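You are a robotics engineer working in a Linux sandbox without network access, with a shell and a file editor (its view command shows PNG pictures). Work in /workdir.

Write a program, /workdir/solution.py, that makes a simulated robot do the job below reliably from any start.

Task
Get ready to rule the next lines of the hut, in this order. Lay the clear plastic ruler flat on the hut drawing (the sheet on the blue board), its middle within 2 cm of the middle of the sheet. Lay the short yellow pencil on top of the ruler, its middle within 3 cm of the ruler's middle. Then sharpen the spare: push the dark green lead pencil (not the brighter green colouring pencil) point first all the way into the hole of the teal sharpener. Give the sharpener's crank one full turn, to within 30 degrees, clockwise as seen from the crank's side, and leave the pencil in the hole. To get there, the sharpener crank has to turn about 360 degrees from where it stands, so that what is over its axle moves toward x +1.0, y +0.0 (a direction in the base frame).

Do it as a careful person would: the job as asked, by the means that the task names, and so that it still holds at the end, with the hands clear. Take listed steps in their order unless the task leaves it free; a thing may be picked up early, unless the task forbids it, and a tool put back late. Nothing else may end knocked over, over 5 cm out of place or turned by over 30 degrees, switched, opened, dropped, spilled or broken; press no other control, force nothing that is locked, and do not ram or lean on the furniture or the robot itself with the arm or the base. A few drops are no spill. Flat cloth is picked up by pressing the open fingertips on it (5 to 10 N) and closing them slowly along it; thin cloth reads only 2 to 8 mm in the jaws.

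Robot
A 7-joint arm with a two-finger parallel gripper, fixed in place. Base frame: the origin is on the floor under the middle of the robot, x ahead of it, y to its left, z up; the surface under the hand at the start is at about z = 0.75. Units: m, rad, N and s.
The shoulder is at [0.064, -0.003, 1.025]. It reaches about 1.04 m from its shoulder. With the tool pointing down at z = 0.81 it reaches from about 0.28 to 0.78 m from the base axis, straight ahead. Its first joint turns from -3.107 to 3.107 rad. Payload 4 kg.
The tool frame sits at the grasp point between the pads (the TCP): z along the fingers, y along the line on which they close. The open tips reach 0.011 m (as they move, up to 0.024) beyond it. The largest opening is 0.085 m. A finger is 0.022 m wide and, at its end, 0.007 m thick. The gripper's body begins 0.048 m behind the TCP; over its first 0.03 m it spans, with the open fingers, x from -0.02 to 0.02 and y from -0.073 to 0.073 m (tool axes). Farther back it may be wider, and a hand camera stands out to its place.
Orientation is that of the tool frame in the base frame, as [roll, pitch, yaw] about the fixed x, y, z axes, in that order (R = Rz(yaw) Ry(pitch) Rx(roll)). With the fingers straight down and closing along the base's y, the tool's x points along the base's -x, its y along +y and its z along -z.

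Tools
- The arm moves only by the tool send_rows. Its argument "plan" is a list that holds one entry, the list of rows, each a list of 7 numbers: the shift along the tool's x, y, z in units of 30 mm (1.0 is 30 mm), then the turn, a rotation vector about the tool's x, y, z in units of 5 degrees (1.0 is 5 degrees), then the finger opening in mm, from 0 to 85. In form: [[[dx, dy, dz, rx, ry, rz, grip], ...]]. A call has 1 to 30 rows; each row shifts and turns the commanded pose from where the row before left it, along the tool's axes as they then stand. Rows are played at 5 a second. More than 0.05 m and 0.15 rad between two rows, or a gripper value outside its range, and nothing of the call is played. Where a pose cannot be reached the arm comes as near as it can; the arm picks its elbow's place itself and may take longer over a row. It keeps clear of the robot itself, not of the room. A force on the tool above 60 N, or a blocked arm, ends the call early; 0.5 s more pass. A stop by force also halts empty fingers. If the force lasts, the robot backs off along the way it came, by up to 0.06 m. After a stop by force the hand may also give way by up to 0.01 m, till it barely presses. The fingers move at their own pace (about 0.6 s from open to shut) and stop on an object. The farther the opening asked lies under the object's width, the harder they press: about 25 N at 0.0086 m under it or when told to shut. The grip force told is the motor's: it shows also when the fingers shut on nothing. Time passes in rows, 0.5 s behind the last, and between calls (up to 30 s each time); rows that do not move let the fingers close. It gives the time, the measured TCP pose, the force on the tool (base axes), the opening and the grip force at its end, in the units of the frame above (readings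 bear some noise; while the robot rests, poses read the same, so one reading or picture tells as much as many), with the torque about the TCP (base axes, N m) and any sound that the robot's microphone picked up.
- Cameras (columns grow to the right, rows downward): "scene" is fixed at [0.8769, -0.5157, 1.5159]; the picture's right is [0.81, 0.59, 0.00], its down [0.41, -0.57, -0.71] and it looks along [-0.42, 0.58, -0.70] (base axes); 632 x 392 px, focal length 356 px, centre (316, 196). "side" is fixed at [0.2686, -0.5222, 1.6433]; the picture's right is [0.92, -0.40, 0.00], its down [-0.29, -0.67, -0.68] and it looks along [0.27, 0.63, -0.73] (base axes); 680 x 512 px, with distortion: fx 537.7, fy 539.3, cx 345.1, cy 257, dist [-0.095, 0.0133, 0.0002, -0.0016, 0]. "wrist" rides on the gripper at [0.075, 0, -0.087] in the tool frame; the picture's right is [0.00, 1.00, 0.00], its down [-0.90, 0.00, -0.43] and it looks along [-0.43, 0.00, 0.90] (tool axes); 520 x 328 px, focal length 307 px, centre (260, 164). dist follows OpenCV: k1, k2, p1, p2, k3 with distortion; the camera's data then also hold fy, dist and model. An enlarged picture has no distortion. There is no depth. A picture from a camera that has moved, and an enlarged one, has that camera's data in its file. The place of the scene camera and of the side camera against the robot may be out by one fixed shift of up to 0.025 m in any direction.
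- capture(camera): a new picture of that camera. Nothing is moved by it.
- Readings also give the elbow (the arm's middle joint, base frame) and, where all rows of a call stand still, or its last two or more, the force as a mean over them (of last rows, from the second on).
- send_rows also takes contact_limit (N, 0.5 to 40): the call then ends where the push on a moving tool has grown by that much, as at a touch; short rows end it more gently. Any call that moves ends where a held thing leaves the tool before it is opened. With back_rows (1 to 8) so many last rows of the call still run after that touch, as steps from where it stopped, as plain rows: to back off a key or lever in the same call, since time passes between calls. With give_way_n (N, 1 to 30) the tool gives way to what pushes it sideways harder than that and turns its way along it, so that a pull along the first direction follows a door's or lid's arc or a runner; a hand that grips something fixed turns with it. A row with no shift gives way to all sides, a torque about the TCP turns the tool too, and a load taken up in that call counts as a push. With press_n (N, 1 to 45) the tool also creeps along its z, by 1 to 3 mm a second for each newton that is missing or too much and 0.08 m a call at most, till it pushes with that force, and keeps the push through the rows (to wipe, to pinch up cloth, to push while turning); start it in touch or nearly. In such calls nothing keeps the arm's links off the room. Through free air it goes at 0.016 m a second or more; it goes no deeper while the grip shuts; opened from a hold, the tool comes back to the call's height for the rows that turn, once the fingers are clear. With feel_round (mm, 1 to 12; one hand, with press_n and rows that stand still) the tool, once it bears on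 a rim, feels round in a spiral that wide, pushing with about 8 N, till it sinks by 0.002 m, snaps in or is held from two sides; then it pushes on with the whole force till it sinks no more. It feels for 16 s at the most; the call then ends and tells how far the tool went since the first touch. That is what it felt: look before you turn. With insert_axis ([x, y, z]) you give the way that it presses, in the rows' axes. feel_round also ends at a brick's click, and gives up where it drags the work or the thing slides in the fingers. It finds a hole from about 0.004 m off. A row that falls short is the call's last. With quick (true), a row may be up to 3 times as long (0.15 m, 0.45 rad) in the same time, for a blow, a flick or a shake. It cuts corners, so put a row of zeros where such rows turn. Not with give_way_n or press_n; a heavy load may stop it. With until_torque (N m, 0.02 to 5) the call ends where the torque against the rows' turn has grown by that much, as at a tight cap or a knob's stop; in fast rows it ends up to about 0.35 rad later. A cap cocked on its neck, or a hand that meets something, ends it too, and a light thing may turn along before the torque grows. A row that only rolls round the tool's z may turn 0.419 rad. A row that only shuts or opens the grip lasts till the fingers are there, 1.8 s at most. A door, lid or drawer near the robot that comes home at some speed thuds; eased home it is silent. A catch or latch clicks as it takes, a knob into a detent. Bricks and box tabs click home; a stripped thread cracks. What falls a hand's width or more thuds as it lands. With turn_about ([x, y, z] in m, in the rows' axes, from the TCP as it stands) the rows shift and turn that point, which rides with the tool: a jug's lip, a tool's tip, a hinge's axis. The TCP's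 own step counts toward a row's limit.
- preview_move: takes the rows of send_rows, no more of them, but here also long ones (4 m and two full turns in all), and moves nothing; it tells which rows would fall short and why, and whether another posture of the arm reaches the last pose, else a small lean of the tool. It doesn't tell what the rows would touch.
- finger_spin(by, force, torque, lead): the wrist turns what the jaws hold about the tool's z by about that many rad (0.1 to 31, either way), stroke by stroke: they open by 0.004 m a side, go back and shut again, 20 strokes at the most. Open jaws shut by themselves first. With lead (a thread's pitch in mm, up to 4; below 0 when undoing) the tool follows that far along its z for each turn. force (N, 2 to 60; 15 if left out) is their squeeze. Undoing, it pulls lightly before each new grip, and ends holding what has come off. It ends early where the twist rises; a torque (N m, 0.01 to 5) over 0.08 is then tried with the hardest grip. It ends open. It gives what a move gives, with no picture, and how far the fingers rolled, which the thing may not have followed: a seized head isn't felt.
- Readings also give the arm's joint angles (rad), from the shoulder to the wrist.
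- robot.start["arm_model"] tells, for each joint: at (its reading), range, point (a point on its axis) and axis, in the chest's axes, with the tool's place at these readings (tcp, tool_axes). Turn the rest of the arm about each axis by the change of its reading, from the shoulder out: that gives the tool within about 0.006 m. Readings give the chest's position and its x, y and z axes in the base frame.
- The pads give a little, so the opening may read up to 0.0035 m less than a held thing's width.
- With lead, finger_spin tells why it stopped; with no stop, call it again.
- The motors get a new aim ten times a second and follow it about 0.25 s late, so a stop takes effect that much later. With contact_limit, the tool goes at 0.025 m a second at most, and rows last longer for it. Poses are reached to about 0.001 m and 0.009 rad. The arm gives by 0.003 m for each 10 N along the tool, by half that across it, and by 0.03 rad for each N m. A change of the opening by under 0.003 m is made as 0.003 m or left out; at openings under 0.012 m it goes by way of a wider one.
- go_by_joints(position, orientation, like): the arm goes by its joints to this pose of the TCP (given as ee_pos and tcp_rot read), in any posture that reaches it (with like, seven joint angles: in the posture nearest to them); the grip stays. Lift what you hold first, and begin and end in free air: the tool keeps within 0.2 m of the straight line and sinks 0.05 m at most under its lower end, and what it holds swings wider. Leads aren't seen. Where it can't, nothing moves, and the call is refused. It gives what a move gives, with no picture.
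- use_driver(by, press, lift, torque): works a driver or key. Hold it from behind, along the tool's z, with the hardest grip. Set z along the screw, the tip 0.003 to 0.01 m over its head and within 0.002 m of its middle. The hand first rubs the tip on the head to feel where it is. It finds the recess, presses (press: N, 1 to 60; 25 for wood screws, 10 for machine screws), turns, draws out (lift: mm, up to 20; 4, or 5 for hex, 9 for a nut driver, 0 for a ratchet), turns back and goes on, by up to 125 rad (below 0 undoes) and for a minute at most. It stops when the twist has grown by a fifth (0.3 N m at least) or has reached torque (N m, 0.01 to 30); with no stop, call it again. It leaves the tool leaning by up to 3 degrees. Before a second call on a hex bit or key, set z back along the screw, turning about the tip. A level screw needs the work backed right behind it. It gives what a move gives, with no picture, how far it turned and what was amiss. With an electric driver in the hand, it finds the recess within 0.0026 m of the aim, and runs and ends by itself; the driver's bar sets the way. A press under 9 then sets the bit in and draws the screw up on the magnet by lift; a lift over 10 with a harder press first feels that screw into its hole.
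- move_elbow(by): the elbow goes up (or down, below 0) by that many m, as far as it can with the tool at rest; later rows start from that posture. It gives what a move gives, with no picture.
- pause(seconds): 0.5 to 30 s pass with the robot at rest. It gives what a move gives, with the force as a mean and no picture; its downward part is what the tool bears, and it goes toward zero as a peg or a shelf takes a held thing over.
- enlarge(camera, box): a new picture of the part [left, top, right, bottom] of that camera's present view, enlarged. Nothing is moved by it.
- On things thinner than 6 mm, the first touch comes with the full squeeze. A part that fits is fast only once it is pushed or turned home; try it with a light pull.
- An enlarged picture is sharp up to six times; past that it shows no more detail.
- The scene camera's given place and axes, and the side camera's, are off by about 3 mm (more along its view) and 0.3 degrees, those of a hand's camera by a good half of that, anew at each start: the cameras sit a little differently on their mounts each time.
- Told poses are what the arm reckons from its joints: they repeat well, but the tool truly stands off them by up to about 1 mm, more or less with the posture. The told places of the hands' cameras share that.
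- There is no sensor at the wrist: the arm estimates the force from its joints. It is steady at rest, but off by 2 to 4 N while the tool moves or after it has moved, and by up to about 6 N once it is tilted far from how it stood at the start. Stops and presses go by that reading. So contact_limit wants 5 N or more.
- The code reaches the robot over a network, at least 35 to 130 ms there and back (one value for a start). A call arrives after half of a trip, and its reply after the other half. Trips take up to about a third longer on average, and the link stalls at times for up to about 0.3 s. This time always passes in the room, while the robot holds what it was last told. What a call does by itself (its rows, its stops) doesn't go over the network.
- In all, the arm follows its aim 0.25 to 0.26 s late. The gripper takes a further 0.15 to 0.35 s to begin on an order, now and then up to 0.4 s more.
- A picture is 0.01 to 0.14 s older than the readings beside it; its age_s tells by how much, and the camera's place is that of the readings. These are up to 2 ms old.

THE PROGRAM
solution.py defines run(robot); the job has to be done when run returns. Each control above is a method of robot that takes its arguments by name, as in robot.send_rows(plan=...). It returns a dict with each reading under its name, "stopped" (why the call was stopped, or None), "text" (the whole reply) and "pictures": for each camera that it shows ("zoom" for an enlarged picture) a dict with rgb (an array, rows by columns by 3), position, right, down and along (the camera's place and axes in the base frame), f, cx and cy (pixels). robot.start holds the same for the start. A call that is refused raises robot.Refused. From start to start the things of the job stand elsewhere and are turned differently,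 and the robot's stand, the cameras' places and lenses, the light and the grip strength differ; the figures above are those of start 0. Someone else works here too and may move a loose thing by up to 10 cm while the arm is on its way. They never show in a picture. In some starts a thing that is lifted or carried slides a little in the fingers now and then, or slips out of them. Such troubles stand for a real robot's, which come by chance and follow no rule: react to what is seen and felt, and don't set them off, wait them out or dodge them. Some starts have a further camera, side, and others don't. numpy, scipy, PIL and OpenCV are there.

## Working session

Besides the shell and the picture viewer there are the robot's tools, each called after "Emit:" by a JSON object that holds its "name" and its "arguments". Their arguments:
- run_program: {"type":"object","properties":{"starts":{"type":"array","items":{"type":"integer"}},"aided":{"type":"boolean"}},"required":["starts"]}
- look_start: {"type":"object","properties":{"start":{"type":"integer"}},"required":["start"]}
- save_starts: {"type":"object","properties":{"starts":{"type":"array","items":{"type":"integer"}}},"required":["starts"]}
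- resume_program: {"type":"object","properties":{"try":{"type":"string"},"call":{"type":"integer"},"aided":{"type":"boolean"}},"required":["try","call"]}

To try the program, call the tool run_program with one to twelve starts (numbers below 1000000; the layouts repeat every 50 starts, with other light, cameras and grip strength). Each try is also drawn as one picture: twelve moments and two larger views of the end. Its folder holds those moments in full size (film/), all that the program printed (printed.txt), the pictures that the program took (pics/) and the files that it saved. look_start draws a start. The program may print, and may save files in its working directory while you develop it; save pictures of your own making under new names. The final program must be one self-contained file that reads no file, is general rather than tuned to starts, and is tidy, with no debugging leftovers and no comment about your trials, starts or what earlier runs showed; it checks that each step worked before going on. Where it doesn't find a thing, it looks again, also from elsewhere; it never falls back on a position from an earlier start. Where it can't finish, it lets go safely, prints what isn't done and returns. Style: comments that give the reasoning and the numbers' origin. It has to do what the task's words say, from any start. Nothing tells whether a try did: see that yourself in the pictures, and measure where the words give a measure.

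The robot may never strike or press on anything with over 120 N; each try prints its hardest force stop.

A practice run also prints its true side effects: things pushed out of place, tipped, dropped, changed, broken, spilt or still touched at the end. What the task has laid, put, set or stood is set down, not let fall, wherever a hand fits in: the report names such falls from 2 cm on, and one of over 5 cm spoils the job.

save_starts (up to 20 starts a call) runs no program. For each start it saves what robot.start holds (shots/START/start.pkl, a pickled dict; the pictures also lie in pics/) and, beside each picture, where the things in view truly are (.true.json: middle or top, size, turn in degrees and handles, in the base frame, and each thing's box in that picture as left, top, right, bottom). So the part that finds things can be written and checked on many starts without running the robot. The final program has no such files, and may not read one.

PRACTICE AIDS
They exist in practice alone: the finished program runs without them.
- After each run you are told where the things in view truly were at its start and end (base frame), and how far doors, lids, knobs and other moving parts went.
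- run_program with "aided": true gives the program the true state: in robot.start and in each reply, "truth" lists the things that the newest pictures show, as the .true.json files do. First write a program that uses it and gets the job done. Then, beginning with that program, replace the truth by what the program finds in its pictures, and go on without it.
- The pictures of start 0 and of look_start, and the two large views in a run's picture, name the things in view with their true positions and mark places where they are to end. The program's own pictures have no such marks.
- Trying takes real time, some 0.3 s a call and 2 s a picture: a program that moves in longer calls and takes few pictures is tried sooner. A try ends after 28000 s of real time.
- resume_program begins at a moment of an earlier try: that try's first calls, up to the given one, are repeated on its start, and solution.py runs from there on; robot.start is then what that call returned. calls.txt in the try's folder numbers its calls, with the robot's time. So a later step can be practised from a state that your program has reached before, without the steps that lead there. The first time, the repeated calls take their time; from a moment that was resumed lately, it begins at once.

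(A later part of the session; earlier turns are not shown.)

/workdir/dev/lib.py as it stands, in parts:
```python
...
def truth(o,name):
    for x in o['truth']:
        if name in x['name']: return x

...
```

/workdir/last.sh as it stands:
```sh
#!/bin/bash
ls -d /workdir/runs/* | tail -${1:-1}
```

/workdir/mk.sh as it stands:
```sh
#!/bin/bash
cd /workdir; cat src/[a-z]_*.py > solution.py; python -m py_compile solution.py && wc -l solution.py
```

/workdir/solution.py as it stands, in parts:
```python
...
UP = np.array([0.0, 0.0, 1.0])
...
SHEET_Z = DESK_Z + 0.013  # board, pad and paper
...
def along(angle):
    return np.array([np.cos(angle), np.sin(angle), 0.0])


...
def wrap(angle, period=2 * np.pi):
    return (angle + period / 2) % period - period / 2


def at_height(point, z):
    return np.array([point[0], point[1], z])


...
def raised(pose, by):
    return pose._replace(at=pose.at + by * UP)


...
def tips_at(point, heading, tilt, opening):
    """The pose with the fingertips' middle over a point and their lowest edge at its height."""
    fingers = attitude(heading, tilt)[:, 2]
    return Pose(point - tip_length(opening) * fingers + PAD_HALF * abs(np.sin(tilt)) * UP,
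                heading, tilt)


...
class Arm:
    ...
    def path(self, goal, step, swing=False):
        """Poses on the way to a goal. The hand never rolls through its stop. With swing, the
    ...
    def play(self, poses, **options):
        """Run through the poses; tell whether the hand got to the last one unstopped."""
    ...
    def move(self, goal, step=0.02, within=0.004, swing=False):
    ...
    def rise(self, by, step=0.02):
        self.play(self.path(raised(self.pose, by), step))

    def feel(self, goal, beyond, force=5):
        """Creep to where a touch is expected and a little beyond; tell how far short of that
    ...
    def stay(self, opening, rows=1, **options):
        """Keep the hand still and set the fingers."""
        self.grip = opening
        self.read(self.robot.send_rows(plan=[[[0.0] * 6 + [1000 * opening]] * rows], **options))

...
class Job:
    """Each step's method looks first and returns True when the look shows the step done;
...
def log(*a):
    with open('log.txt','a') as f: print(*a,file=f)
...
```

View /workdir/runs/021_start213/film.png

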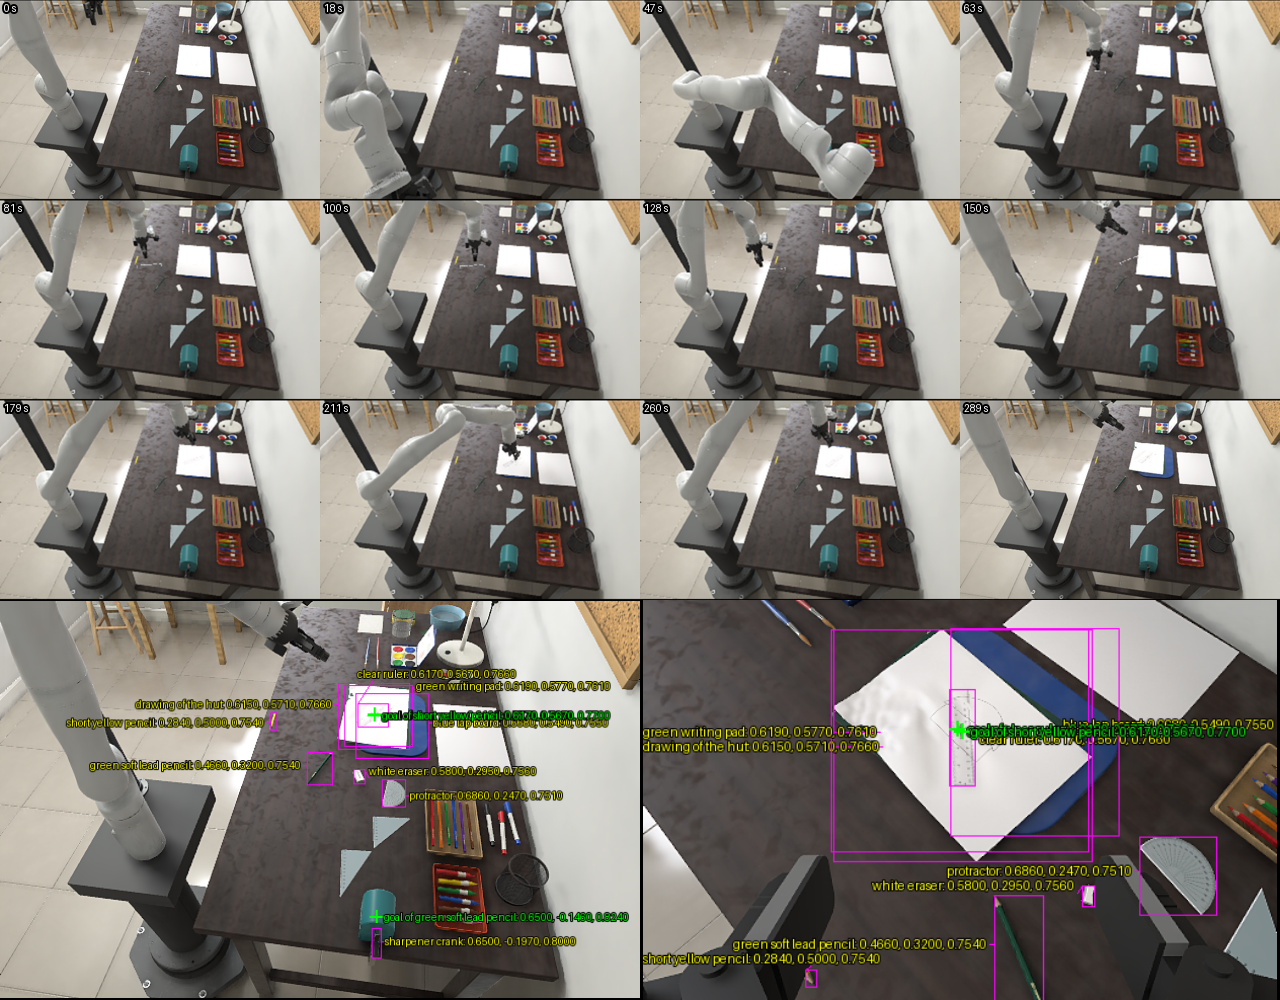

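```bash
cd /workdir && grep -nE "^ *11[5-9]" runs/021_start213/calls.txt | cut -c1-120; cat > dev/x1.py <<'EOF'

def _run(robot):
    global JOB
    job=Job(robot); arm=job.arm; T=lambda n:next(v for k,(v,t) in robot.truth.items() if n in k)
    def state(tag): log('TROUBLE',tag,*[f"{n} {np.array(T(n)[0])*1000} {T(n)[1]}" for n in ('ruler','drawing','pad','board')],[t for k,(v,t) in robot.truth.items() if 'drawing' in k][0].get('open'))
    state('start')
    for mode,n,way,step in (('pos',0.0003,1,0.004),('pos',0.0008,-1,0.004),('press',3,1,0.004),('press',5,-1,0.01),('press',7,1,0.01),('press',5,0,0.01),('press',5,2,0.004)):
        c,h=np.array(T('ruler')[0]),radians(T('ruler')[1]); h=wrap(h-0.6,np.pi)+0.6
        p=tips_at(at_height(c,SHEET_Z+0.002),h,radians(2),0.008); arm.grip=0.008
        arm.move(raised(p,0.03),0.02); arm.move(raised(p,0.008),within=0.002); arm.feel(p,0.004); state('touched')
        d=0.03*along(h+way*np.pi/2)
        if mode=='pos': arm.play(arm.path(p._replace(at=arm.at-n*UP),step)); arm.play(arm.path(p._replace(at=arm.at+d),step))
        else: arm.stay(0.008,2,press_n=n); arm.play(arm.path(p._replace(at=arm.at+d),step),press_n=n)
        arm.rise(0.02,0.007); state(f'{mode} {n} asked {d*1000}')
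EOF
./mk.sh; cat dev/x1.py >> solution.py
```

```text
115:115 173.2 s enlarge
116:116 176.5 s send_rows
117:117 176.5 s enlarge
118:118 178.6 s send_rows
119:119 178.6 s enlarge
1390 solution.py
```

Emit:
{"name": "resume_program", "arguments": {"try": "021_start213", "call": 117, "aided": true}}

```text
start 213: the program crashed; ended at 184 s after 4 calls; force stops 0; side effects: none; picture: runs/022_start213/film.png
truly, at the start (base frame, m): clear ruler middle [0.311, 0.396, 0.751], turned 0.0 degrees; green writing pad top [0.66, 0.548, 0.763], turned -90.0 degrees; short yellow pencil middle [0.284, 0.5, 0.754], turned -90.0 degrees; green soft lead pencil middle [0.466, 0.32, 0.754], turned 68.0 degrees; hole of the pencil sharpener top [0.65, -0.146, 0.824], turned -90.0 degrees; sharpener crank middle [0.65, -0.197, 0.8], turned to 0.0 degrees (shut 0.0, open 360.0)
truly, at the end (base frame, m): clear ruler middle [0.656, 0.547, 0.764], turned 32.0 degrees; green writing pad top [0.66, 0.548, 0.763], turned -90.0 degrees; short yellow pencil middle [0.284, 0.5, 0.754], turned -90.0 degrees; green soft lead pencil middle [0.466, 0.32, 0.754], turned 68.0 degrees; hole of the pencil sharpener top [0.65, -0.146, 0.824], turned -90.0 degrees; sharpener crank middle [0.65, -0.197, 0.8], turned to 0.0 degrees (shut 0.0, open 360.0); drawing of the hut middle [0.655, 0.55, 0.763], its own corners [[0.76, 0.401, 0.763], [0.76, 0.698, 0.763], [0.55, 0.698, 0.763], [0.55, 0.401, 0.763]], 100% lying open; green writing pad middle [0.66, 0.548, 0.761], turned 93.0 degrees; blue lap board middle [0.668, 0.549, 0.755], turned 91.0 degrees; white eraser middle [0.58, 0.295, 0.756], turned -65.0 degrees; protractor middle [0.686, 0.247, 0.751],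 turned -98.0 degrees; blank sheet of paper middle [0.915, 0.52, 0.75], its own corners [[0.806, 0.666, 0.75], [0.814, 0.369, 0.75], [1.024, 0.374, 0.75], [1.016, 0.671, 0.75]], 100% lying open; dish of green paint middle [0.89, 0.765, 0.759], turned -90.0 degrees; dish of red paint middle [0.85, 0.825, 0.759], turned -90.0 degrees; red coloured pencil middle [0.785, 0.169, 0.758], turned 89.0 degrees; even-sided set square middle [0.683, 0.114, 0.751], turned -86.0 degrees
truly, parts that move: sharpener crank turns from 0 (shut) to 360 (open) degrees: 0 at the start, 0 to 0 on the way, 0 at the end; right table drawer slides from 0 (shut) to 320 (open) mm: 0 at the start, 0 to 0 on the way, 0 at the end; ink pad lid turns from 0 (shut) to 170 (open) degrees: 170 at the start, 170 to 170 on the way, 170 at the end; lamp shade turns from -50 (shut) to 50 (open) degrees: -0 at the start, -0 to -0 on the way, -0 at the end
Traceback (most recent call last):
  File "solution.py", line 1388, in run
    try: _run(Spy(robot))
         ~~~~^^^^^^^^^^^^
  File "solution.py", line 1400, in _run
    arm.move(raised(p,0.03),0.02); arm.move(raised(p,0.008),within=0.002); arm.feel(p,0.004); state('touched')
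    ~~~~~~~~^^^^^^^^^^^^^^^^^^^^^
  File "solution.py", line 700, in move
    raise Trouble("the arm cannot get where it should")
<run_path>.Trouble: the arm cannot get where it should
```

```bash
cd /workdir && grep -E "TROUBLE|Error|File" $(./last.sh)/log.txt | sed -E 's/ +/ /g; s/\. / /g; s/\.\]/]/g; s/None//g' | cut -c8-170
```

```text
 start ruler [656 547 764] 32.0 drawing [655 550 763]  pad [660 548 761] 93.0 board [668 549 755] 91.0 
 the arm cannot get where it should
solution.py", line 1388, in run
solution.py", line 1400, in _run
solution.py", line 700, in move
```

```bash
cd /workdir && sed -i 's/p=tips_at(at_height(c,SHEET_Z+0.002),h,radians(2),0.008);/p=first((p for p in (tips_at(at_height(c,SHEET_Z+0.002),h,t,0.008) for t in tilts(2)) if in_reach(raised(p,0.03),p._replace(at=p.at+0.035*along(h)))),"x"); log("TROUBLE tilt",np.degrees(p.tilt));/' dev/x1.py; ./mk.sh; cat dev/x1.py >> solution.py
```

```text
1390 solution.py
```

Emit:
{"name": "resume_program", "arguments": {"try": "021_start213", "call": 117, "aided": true}}

```text
start 213: the program ran to its end; ended at 235 s after 43 calls; force stops 0; side effects: ruler doesn't lie flat; picture: runs/023_start213/film.png
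truly, at the start (base frame, m): clear ruler middle [0.311, 0.396, 0.751], turned 0.0 degrees; green writing pad top [0.66, 0.548, 0.763], turned -90.0 degrees; short yellow pencil middle [0.284, 0.5, 0.754], turned -90.0 degrees; green soft lead pencil middle [0.466, 0.32, 0.754], turned 68.0 degrees; hole of the pencil sharpener top [0.65, -0.146, 0.824], turned -90.0 degrees; sharpener crank middle [0.65, -0.197, 0.8], turned to 0.0 degrees (shut 0.0, open 360.0)
truly, at the end (base frame, m): clear ruler middle [0.645, 0.563, 0.765], turned 30.0 degrees; green writing pad top [0.659, 0.548, 0.763], turned -90.0 degrees; short yellow pencil middle [0.284, 0.5, 0.754], turned -90.0 degrees; green soft lead pencil middle [0.466, 0.32, 0.754], turned 68.0 degrees; hole of the pencil sharpener top [0.65, -0.146, 0.824], turned -90.0 degrees; sharpener crank middle [0.65, -0.197, 0.8], turned to 0.0 degrees (shut 0.0, open 360.0); drawing of the hut middle [0.647, 0.557, 0.764], its own corners [[0.776, 0.429, 0.763], [0.725, 0.721, 0.762], [0.518, 0.685, 0.763], [0.569, 0.393, 0.766]], 100% lying open; green writing pad middle [0.659, 0.548, 0.761], turned 93.0 degrees; blue lap board middle [0.668, 0.549, 0.755], turned 91.0 degrees; white eraser middle [0.58, 0.295, 0.756], turned -65.0 degrees; blank sheet of paper middle [0.915, 0.52, 0.75], its own corners [[0.806, 0.666, 0.75], [0.814, 0.369, 0.75], [1.024, 0.374, 0.75], [1.016, 0.671, 0.75]], 100% lying open; protractor middle [0.686, 0.247, 0.751], turned -98.0 degrees; dish of green paint middle [0.89, 0.765, 0.759], turned -90.0 degrees; dish of red paint middle [0.85, 0.825, 0.759], turned -90.0 degrees; art brush middle [0.605, 0.95, 0.755], turned -88.0 degrees; watercolour box middle [0.705, 0.935, 0.757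], turned -90.0 degrees
truly, parts that move: sharpener crank turns from 0 (shut) to 360 (open) degrees: 0 at the start, 0 to 0 on the way, 0 at the end; lamp shade turns from -50 (shut) to 50 (open) degrees: -0 at the start, -0 to -0 on the way, -0 at the end
```

```bash
cd /workdir && grep -E "TROUBLE|Error|File" $(./last.sh)/log.txt | sed -E 's/ +/ /g; s/\. / /g; s/\.\]/]/g; s/None//g' | cut -c8-170
```

```text
 start ruler [656 547 764] 32.0 drawing [655 550 763]  pad [660 548 761] 93.0 board [668 549 755] 91.0 
 tilt 22.0
 touched ruler [657 548 764] 32.0 drawing [655 550 763]  pad [660 548 761] 93.0 board [668 549 755] 91.0 
 pos 0.0003 asked [-15.8976 25.4414 0 ] ruler [640 572 765] 33.0 drawing [645 563 764]  pad [660 548 761] 93.0 board [668 549 755] 91.0 
 tilt 24.000000000000004
 touched ruler [640 573 764] 33.0 drawing [645 563 764]  pad [660 548 761] 93.0 board [668 549 755] 91.0 
 pos 0.0008 asked [ 16.3392 -25.1601 0 ] ruler [655 548 764] 34.0 drawing [653 547 764]  pad [660 548 761] 93.0 board [668 549 755] 91.0 
 tilt 22.0
 touched ruler [656 548 764] 34.0 drawing [654 547 763]  pad [660 548 761] 93.0 board [668 549 755] 91.0 
 press 3 asked [-16.7758 24.8711 0 ] ruler [642 568 764] 30.0 drawing [645 560 763]  pad [660 548 761] 93.0 board [668 549 755] 91.0 
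 tilt 24.000000000000004
 touched ruler [644 568 764] 30.0 drawing [645 560 763]  pad [660 548 761] 93.0 board [668 549 755] 91.0 
 press 5 asked [ 15 -25.9808 0 ] ruler [658 543 765] 30.0 drawing [655 543 764]  pad [660 548 761] 93.0 board [668 549 755] 91.0 
 tilt 22.0
 touched ruler [659 543 764] 30.0 drawing [655 543 764]  pad [660 548 761] 93.0 board [668 549 755] 91.0 
 press 7 asked [-15 25.9808 0 ] ruler [645 565 765] 29.0 drawing [644 558 764]  pad [660 548 761] 93.0 board [668 549 755] 91.0 
 tilt 24.000000000000004
 touched ruler [645 566 764] 29.0 drawing [644 557 764]  pad [660 548 761] 93.0 board [668 549 755] 91.0 
 press 5 asked [26.2386 14.5443 0 ] ruler [669 577 766] 29.0 drawing [667 568 764]  pad [660 548 761] 93.0 board [668 549 755] 91.0 
 tilt 28.0
 touched ruler [671 578 764] 29.0 drawing [667 569 764]  pad [660 548 761] 93.0 board [668 549 755] 91.0 
 press 5 asked [-26.2386 -14.5443 0 ] ruler [645 563 765] 30.0 drawing [647 557 764]  pad [659 548 761] 93.0 board [668 549 755] 91.0 
```

```bash
cd /workdir && grep "= feel" runs/023*/log.txt | tr '\n' ' '; echo; for r in runs/020*; do echo -n "$r "; grep -E "^\* (slide|carry|take|turn|lay_y|insert)|= feel" $r/log.txt | sed -E 's/^\* (...).*/\1/; s/= feel //' | tr '\n' ' '; echo; done; python - <<'EOF'
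import pickle
d=pickle.load(open('/workdir/runs/021_start213/p117.pkl','rb'))
for t in d['truth']:
    if any(k in t['name'] for k in ('drawing','pad','ruler','board')): print(t)
EOF
```

```text
= feel -0.4 = feel -0.2 = feel -0.3 = feel -0.9 = feel -0.6 = feel -0.3 = feel -0.7 
runs/020_start204 sli -0.3 sli sli -0.3 car -0.5 1.5 lay tak 0.4 lay tak 0.4 lay tak 1.4 -0.1 lay ins tak 0.4 0.7 ins tur -0.2 tur lay ins 
runs/020_start209 sli 0.3 car -0.1 1.5 lay tak 1.2 0.2 lay ins tak 0.7 0.1 ins tur -0.4 tur lay ins 
runs/020_start212 sli sli -0.2 sli -0.1 car 0.1 1.2 lay tak 0.4 -0.3 lay ins tak 0.4 -1.9 ins tur -0.3 tur lay ins 
runs/020_start224 sli -0.5 sli -0.2 sli -0.4 car -0.0 1.2 lay tak 0.1 -1.0 lay ins tak 0.2 ins tak 0.1 1.6 ins tur 1.0 tur lay ins 
runs/020_start230 sli -0.5 sli -0.3 sli -0.7 sli -0.6 sli -0.4 sli -0.4 sli -0.6 sli -0.8 sli -0.6 sli -0.6 sli -0.8 sli -0.5 car -0.5 0.9 lay tak 0.1 -1.3 lay ins tak -0.1 1.4 ins tur -0.5 tur lay ins 
runs/020_start232 sli -0.4 sli -0.6 sli -0.7 car 0.2 1.0 lay tak lay tak -0.4 -0.6 lay ins tak 0.1 0.3 ins tur -0.6 tur lay ins 
runs/020_start238 sli -0.9 sli -0.9 car -0.3 0.1 lay tak -0.4 lay tak 0.7 -2.1 lay ins tak 0.1 ins tak -0.5 0.4 ins tak ins tak 1.0 ins tak ins tak ins tak ins tak 
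runs/020_start241 sli sli sli sli -0.8 car -0.5 0.6 lay tak -0.7 -0.4 lay ins tak -0.3 ins tur 0.5 tur lay ins 
runs/020_start246 sli -0.3 sli -0.8 sli -0.6 sli -0.6 car -0.5 1.1 lay tak -0.1 lay tak -0.1 -1.8 lay ins tak 0.1 0.2 ins tur -0.1 tur lay ins 
runs/020_start248 sli -0.4 sli -0.6 car 0.2 1.1 lay tak -0.3 -0.1 lay ins tak 0.2 ins tak 0.3 -2.6 ins tur -0.3 tur lay ins 
{'name': 'clear ruler', 'centre': [0.656, 0.547, 0.764], 'size': [0.157, 0.028, 0.002], 'yaw': 32.0, 'tilt': 0, 'foot_top_z': [0.763, 0.765]}
{'name': 'green writing pad', 'top': [0.66, 0.548, 0.763], 'size': [0.3, 0.22], 'yaw': -90.0}
{'name': 'drawing of the hut', 'centre': [0.655, 0.55, 0.763], 'corners': [[0.76, 0.401, 0.763], [0.76, 0.698, 0.763], [0.55, 0.698, 0.763], [0.55, 0.401, 0.763]], 'top_z': 0.763, 'own_corners': [[0.76, 0.401, 0.763], [0.76, 0.698, 0.763], [0.55, 0.698, 0.763], [0.55, 0.401, 0.763]], 'lies_open': 1.0}
{'name': 'green writing pad', 'centre': [0.66, 0.548, 0.761], 'size': [0.29, 0.208, 0.003], 'yaw': 93.0, 'tilt': 0, 'foot_top_z': [0.76, 0.763]}
{'name': 'blue lap board', 'centre': [0.668, 0.549, 0.755], 'size': [0.31, 0.227, 0.01], 'yaw': 91.0, 'tilt': 0, 'foot_top_z': [0.75, 0.76]}
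```

```bash
cd /workdir && ./mk.sh && wc -l src/*.py && cat src/a_head.py src/e_arm.py
```

```text
1390 solution.py
  158 src/a_head.py
  189 src/b_see.py
  163 src/c_see2.py
  109 src/d_sharp.py
  141 src/e_arm.py
  566 src/f_job.py
   64 src/z_spy.py
 1390 total
"""Lay the ruler on the drawing and the yellow pencil on it, then sharpen the green pencil.

Everything is found with the wrist camera. Each step is a loop of looking, acting and looking
again, so a thing that was moved or has slipped is simply found and taken anew.
Lengths are in metres and angles in radians, in the base frame unless said otherwise.
"""
from collections import namedtuple
from itertools import combinations, product

import cv2
import numpy as np
from numpy import radians
from numpy.linalg import norm
from scipy.optimize import least_squares
from scipy.spatial.transform import Rotation

UP = np.array([0.0, 0.0, 1.0])

# Heights and sizes of the things, measured in pictures and by touch. Heights only guide the
# eye and the approach: the last millimetres are always felt.
DESK_Z = 0.75
SHEET_Z = DESK_Z + 0.013  # board, pad and paper
SHEET_HALF = np.array([0.297, 0.210]) / 2  # A4
RULER_HALF = np.array([0.156, 0.028]) / 2
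RULER_THICK = 0.002
PENCIL_RADIUS = 0.0035  # hexagonal, 7 mm over the flats
GREEN_LENGTH = 0.150
GREEN_PAINT = 0.134  # the rest is the bare point
YELLOW_PAINT = 0.078  # with the pale base of its point
HOLE_Z = DESK_Z + 0.074
HOLE_DEPTH = 0.049  # from the metal disc on the sharpener's front
CRANK_RADIUS = 0.035
CRANK_ARM_BACK = 0.092  # behind that disc
HANDLE_BACK = 0.112  # where the fingers take the handle, clear of the crank's arm
HANDLE_WIDTH = 0.0137

# The arm, from its description and its arm_model.
SHOULDER = np.array([0.06, 0.0, 1.025])
UPPER_ARM, FOREARM, WRIST_TO_TCP = 0.4208, 0.3143, 0.3095
PAD_HALF = 0.011  # half a finger's width
OPEN = 0.085
CAMERA = np.array([0.075, 0.0, -0.087])  # in tool axes
WHOLE_FRAME = (0, 0, 520, 328)
ABOVE_FINGERS = (92, 0, 428, 212)  # the part of the frame that open fingers leave free
ABOVE_FINGERS_SLANT = radians(-15)  # its middle ray, against the fingers' direction

# The tool's pose. heading: where the camera's side points; tilt: fingers leaning that way.
Pose = namedtuple("Pose", "at heading tilt")
# A thing as seen. doubt is at most 1 where it was seen whole and looks as it should.
Sighting = namedtuple("Sighting", "middle heading doubt")


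class Trouble(Exception):
    """A step cannot go on as planned."""


# ---------------------------------------------------------------------------- geometry

def along(angle):
    return np.array([np.cos(angle), np.sin(angle), 0.0])


def axes(heading):
    """Rows: ahead, to the left, up."""
    return np.array([along(heading), along(heading + np.pi / 2), UP])


def bearing(vector):
    return np.arctan2(vector[1], vector[0])


def wrap(angle, period=2 * np.pi):
    return (angle + period / 2) % period - period / 2


def at_height(point, z):
    return np.array([point[0], point[1], z])


def apart(a, b):
    """Distance as seen from above."""
    return norm((a - b)[:2])


def offset_from(thing, points):
    """Points in a thing's own level axes: along it and across it."""
    return ((points - thing.middle) @ axes(thing.heading).T)[..., :2]


def covers(thing, half, points):
    return np.all(np.abs(offset_from(thing, points)) < half, axis=-1)


def tip_length(opening):
    """How far the fingertips reach beyond the TCP: they swing forward as they close."""
    return np.interp(opening, [0.008, 0.028, 0.04, 0.06, OPEN],
                     [0.024, 0.0233, 0.0219, 0.0186, 0.0107])


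def attitude(heading, tilt):
    """The tool's axes as columns."""
    cos, sin = np.cos(tilt), np.sin(tilt)
    return axes(heading).T @ np.array([[cos, 0, sin], [0, -1, 0], [sin, 0, -cos]])


def raised(pose, by):
    return pose._replace(at=pose.at + by * UP)


def shoulder_to_wrist(pose):
    return pose.at - WRIST_TO_TCP * attitude(pose.heading, pose.tilt)[:, 2] - SHOULDER


def plain_posture(pose):
    """Turn, shoulder, elbow, wrist bend and roll that reach a pose with the elbow upward."""
    wrist = shoulder_to_wrist(pose)
    span = np.clip(norm(wrist), 0.2, UPPER_ARM + FOREARM - 1e-6)
    elbow = np.arccos((span**2 - UPPER_ARM**2 - FOREARM**2) / (2 * UPPER_ARM * FOREARM))
    shoulder = (np.arctan2(norm(wrist[:2]), wrist[2])
                - np.arctan2(FOREARM * np.sin(elbow), UPPER_ARM + FOREARM * np.cos(elbow)))
    turn = bearing(wrist)
    forearm = np.sin(shoulder + elbow) * along(turn) + np.cos(shoulder + elbow) * UP
    bend = np.arccos(forearm @ attitude(pose.heading, pose.tilt)[:, 2])
    return turn, shoulder, elbow, bend, wrap(pose.heading - turn)


def in_reach(*poses):
    """Whether the joints stay a little inside their ranges (elbow 0.04 to 2.53, bend 2.04,
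    roll 3.05) and the upper arm leans forward: upright, it leaves the elbow free to swing."""
    for pose in poses:
        _, shoulder, elbow, bend, roll = plain_posture(pose)
        if not (shoulder > 0.08 and 0.36 < elbow < 2.48 and bend < 1.95 and abs(roll) < 2.85):
            return False
    return True


def tips_at(point, heading, tilt, opening):
    """The pose with the fingertips' middle over a point and their lowest edge at its height."""
    fingers = attitude(heading, tilt)[:, 2]
    return Pose(point - tip_length(opening) * fingers + PAD_HALF * abs(np.sin(tilt)) * UP,
                heading, tilt)


def camera_at(point, heading, tilt):
    return Pose(point - attitude(heading, tilt) @ CAMERA, heading, tilt)


def tilts(wish, low=-40, high=60):
    """Tilts in steps of 2 degrees, those nearest to the wished one (in degrees) first."""
    return radians(sorted(range(low, high + 1, 2), key=lambda tilt: abs(tilt - wish)))


def first(options, what):
    for option in options:
        return option
    raise Trouble(f"{what} is out of reach")


# ---------------------------------------------------------------------------- arm

class Arm:
    """Moves to poses in the base frame. Every call starts from the measured pose, so the small
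    errors of rows, which are relative, don't add up."""

    def __init__(self, robot):
        self.robot = robot
        self.camera_error = np.zeros(3)
        self.held_width = None
        self.read(robot.start)
        self.grip = min(self.opening, OPEN)

    def read(self, reply):
        self.at = np.array(reply["ee_pos"], float)
        self.turn = Rotation.from_euler("xyz", reply["tcp_rot"]).as_matrix()
        self.opening = reply["width"]
        self.roll = reply["joint angles"][6]
        heading = bearing(self.turn[:, 1]) + np.pi / 2
        fingers = self.turn[:, 2]
        self.pose = Pose(self.at, heading, np.arctan2(fingers @ along(heading), -fingers[2]))

    def picture(self, box=ABOVE_FINGERS):
        data = self.robot.enlarge(camera="wrist", box=list(box))["pictures"]["zoom"]
        return Picture(data, self.at, self.turn, self.opening, self.camera_error)

    def path(self, goal, step, swing=False):
        """Poses on the way to a goal. The hand never rolls through its stop. With swing, the
        wrist goes round the shoulder, which keeps it in reach where a straight line would not."""
        start = self.pose
        here, there = shoulder_to_wrist(start), shoulder_to_wrist(goal)
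        sweep = wrap(bearing(there) - bearing(here))
        roll = self.roll + wrap(start.heading - bearing(here) - self.roll)
        spin = sweep + wrap(goal.heading - bearing(there)) - roll
        lean = goal.tilt - start.tilt

        def between(share):
            pose = Pose(start.at + share * (goal.at - start.at),
                        start.heading + share * spin, start.tilt + share * lean)
            if not swing:
                return pose
            wrist = shoulder_to_wrist(pose)
            span = norm(here) + share * (norm(there) - norm(here))
            radius = np.sqrt(max(span**2 - wrist[2]**2, min(norm(here[:2]), norm(there[:2]))**2))
            return pose._replace(at=pose.at - at_height(wrist, 0)
                                 + radius * along(bearing(here) + share * sweep))

        trial = np.array([between(share).at for share in np.linspace(0, 1, 41)])
        # A row may turn 0.15 rad; 3.2 rad for each metre of step keeps slow moves slow in both.
        count = max(40 * norm(np.diff(trial, axis=0), axis=1).max() / step,
                    np.hypot(spin, lean) / np.clip(3.2 * step, 0.06, 0.128))
        return [between(share) for share in np.linspace(0, 1, int(count) + 2)[1:]]

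    def play(self, poses, **options):
        """Run through the poses; tell whether the hand got to the last one unstopped."""
        for index in range(0, len(poses), 30):
            at, turn, rows = self.at, self.turn, []
            for pose in poses[index:index + 30]:
                following = attitude(pose.heading, pose.tilt)
                twist = Rotation.from_matrix(turn.T @ following).as_rotvec()
                rows.append(np.r_[turn.T @ (pose.at - at) / 0.03, twist / radians(5),
                                  1000 * self.grip].tolist())
                at, turn = pose.at, following
            reply = self.robot.send_rows(plan=[rows], **options)
            self.read(reply)
            if self.held_width and self.opening < self.held_width - 0.003:
                self.held_width = None
                raise Trouble("it slipped out of the fingers")
            if reply["stopped"] or norm(self.at - at) > 0.008:
                return False
        return True

    def move(self, goal, step=0.02, within=0.004, swing=False):
        for _ in range(4):
            before = self.at
            self.play(self.path(goal, step, swing))
            miss = norm(self.at - goal.at)
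            if miss < within or norm(self.at - before) < 0.0003:
                break
        if miss > 0.005:
            raise Trouble("the arm cannot get where it should")

    def fly(self, goal):
        """A long move of the empty hand through free air."""
        try:
            self.move(goal, 0.04, swing=True)
        except Trouble:
            self.straighten(goal)
            self.move(goal)

    def straighten(self, goal):
        """Go by the joints, which sets upright an elbow that has wandered to the side."""
        turn, shoulder, elbow, bend, roll = plain_posture(goal)
        angles = Rotation.from_matrix(attitude(goal.heading, goal.tilt)).as_euler("xyz")
        like = np.array([turn, shoulder, 0, elbow, 0, bend, roll])
        self.read(self.robot.go_by_joints(position=goal.at.tolist(), orientation=angles.tolist(),
                                          like=like.tolist()))

    def rise(self, by, step=0.02):
        self.play(self.path(raised(self.pose, by), step))

    def feel(self, goal, beyond, force=5):
        """Creep to where a touch is expected and a little beyond; tell how far short of that
        place it came. The force is an estimate and stops the hand in free air now and then,
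        so an early stop only counts when another try gets no farther."""
        way = (goal.at - self.at) / norm(goal.at - self.at)
        limit = goal._replace(at=goal.at + beyond * way)
        for _ in range(4):
            before = self.at
            self.play(self.path(limit, 0.002), contact_limit=force)
            short = (goal.at - self.at) @ way
            if short < 0.001 or norm(self.at - before) < 0.001:
                break
        return short

    def stay(self, opening, rows=1, **options):
        """Keep the hand still and set the fingers."""
        self.grip = opening
        self.read(self.robot.send_rows(plan=[[[0.0] * 6 + [1000 * opening]] * rows], **options))

    def grasp(self, width, opening=0.0):
        """Close on a thing of this width; the pads give, so it may read 3.5 mm less."""
        self.stay(opening)
        if not max(width - 0.004, opening + 0.0012) < self.opening < width + 0.003:
            raise Trouble("the fingers did not get hold of it")
        self.held_width = self.opening

    def release(self):
        """Open by 4 mm a side, too little to reach a neighbour, and lift off gently."""
        self.held_width = None
        self.stay(min(self.opening + 0.008, OPEN))
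        self.rise(0.025, 0.007)

    def set_down(self, goal):
        """Lower the held thing till it or the fingertips touch, ease off and let go."""
        self.move(raised(goal, 0.008), 0.008, within=0.001)
        self.feel(goal, 0.005)
        self.rise(0.001)
        self.release()
```

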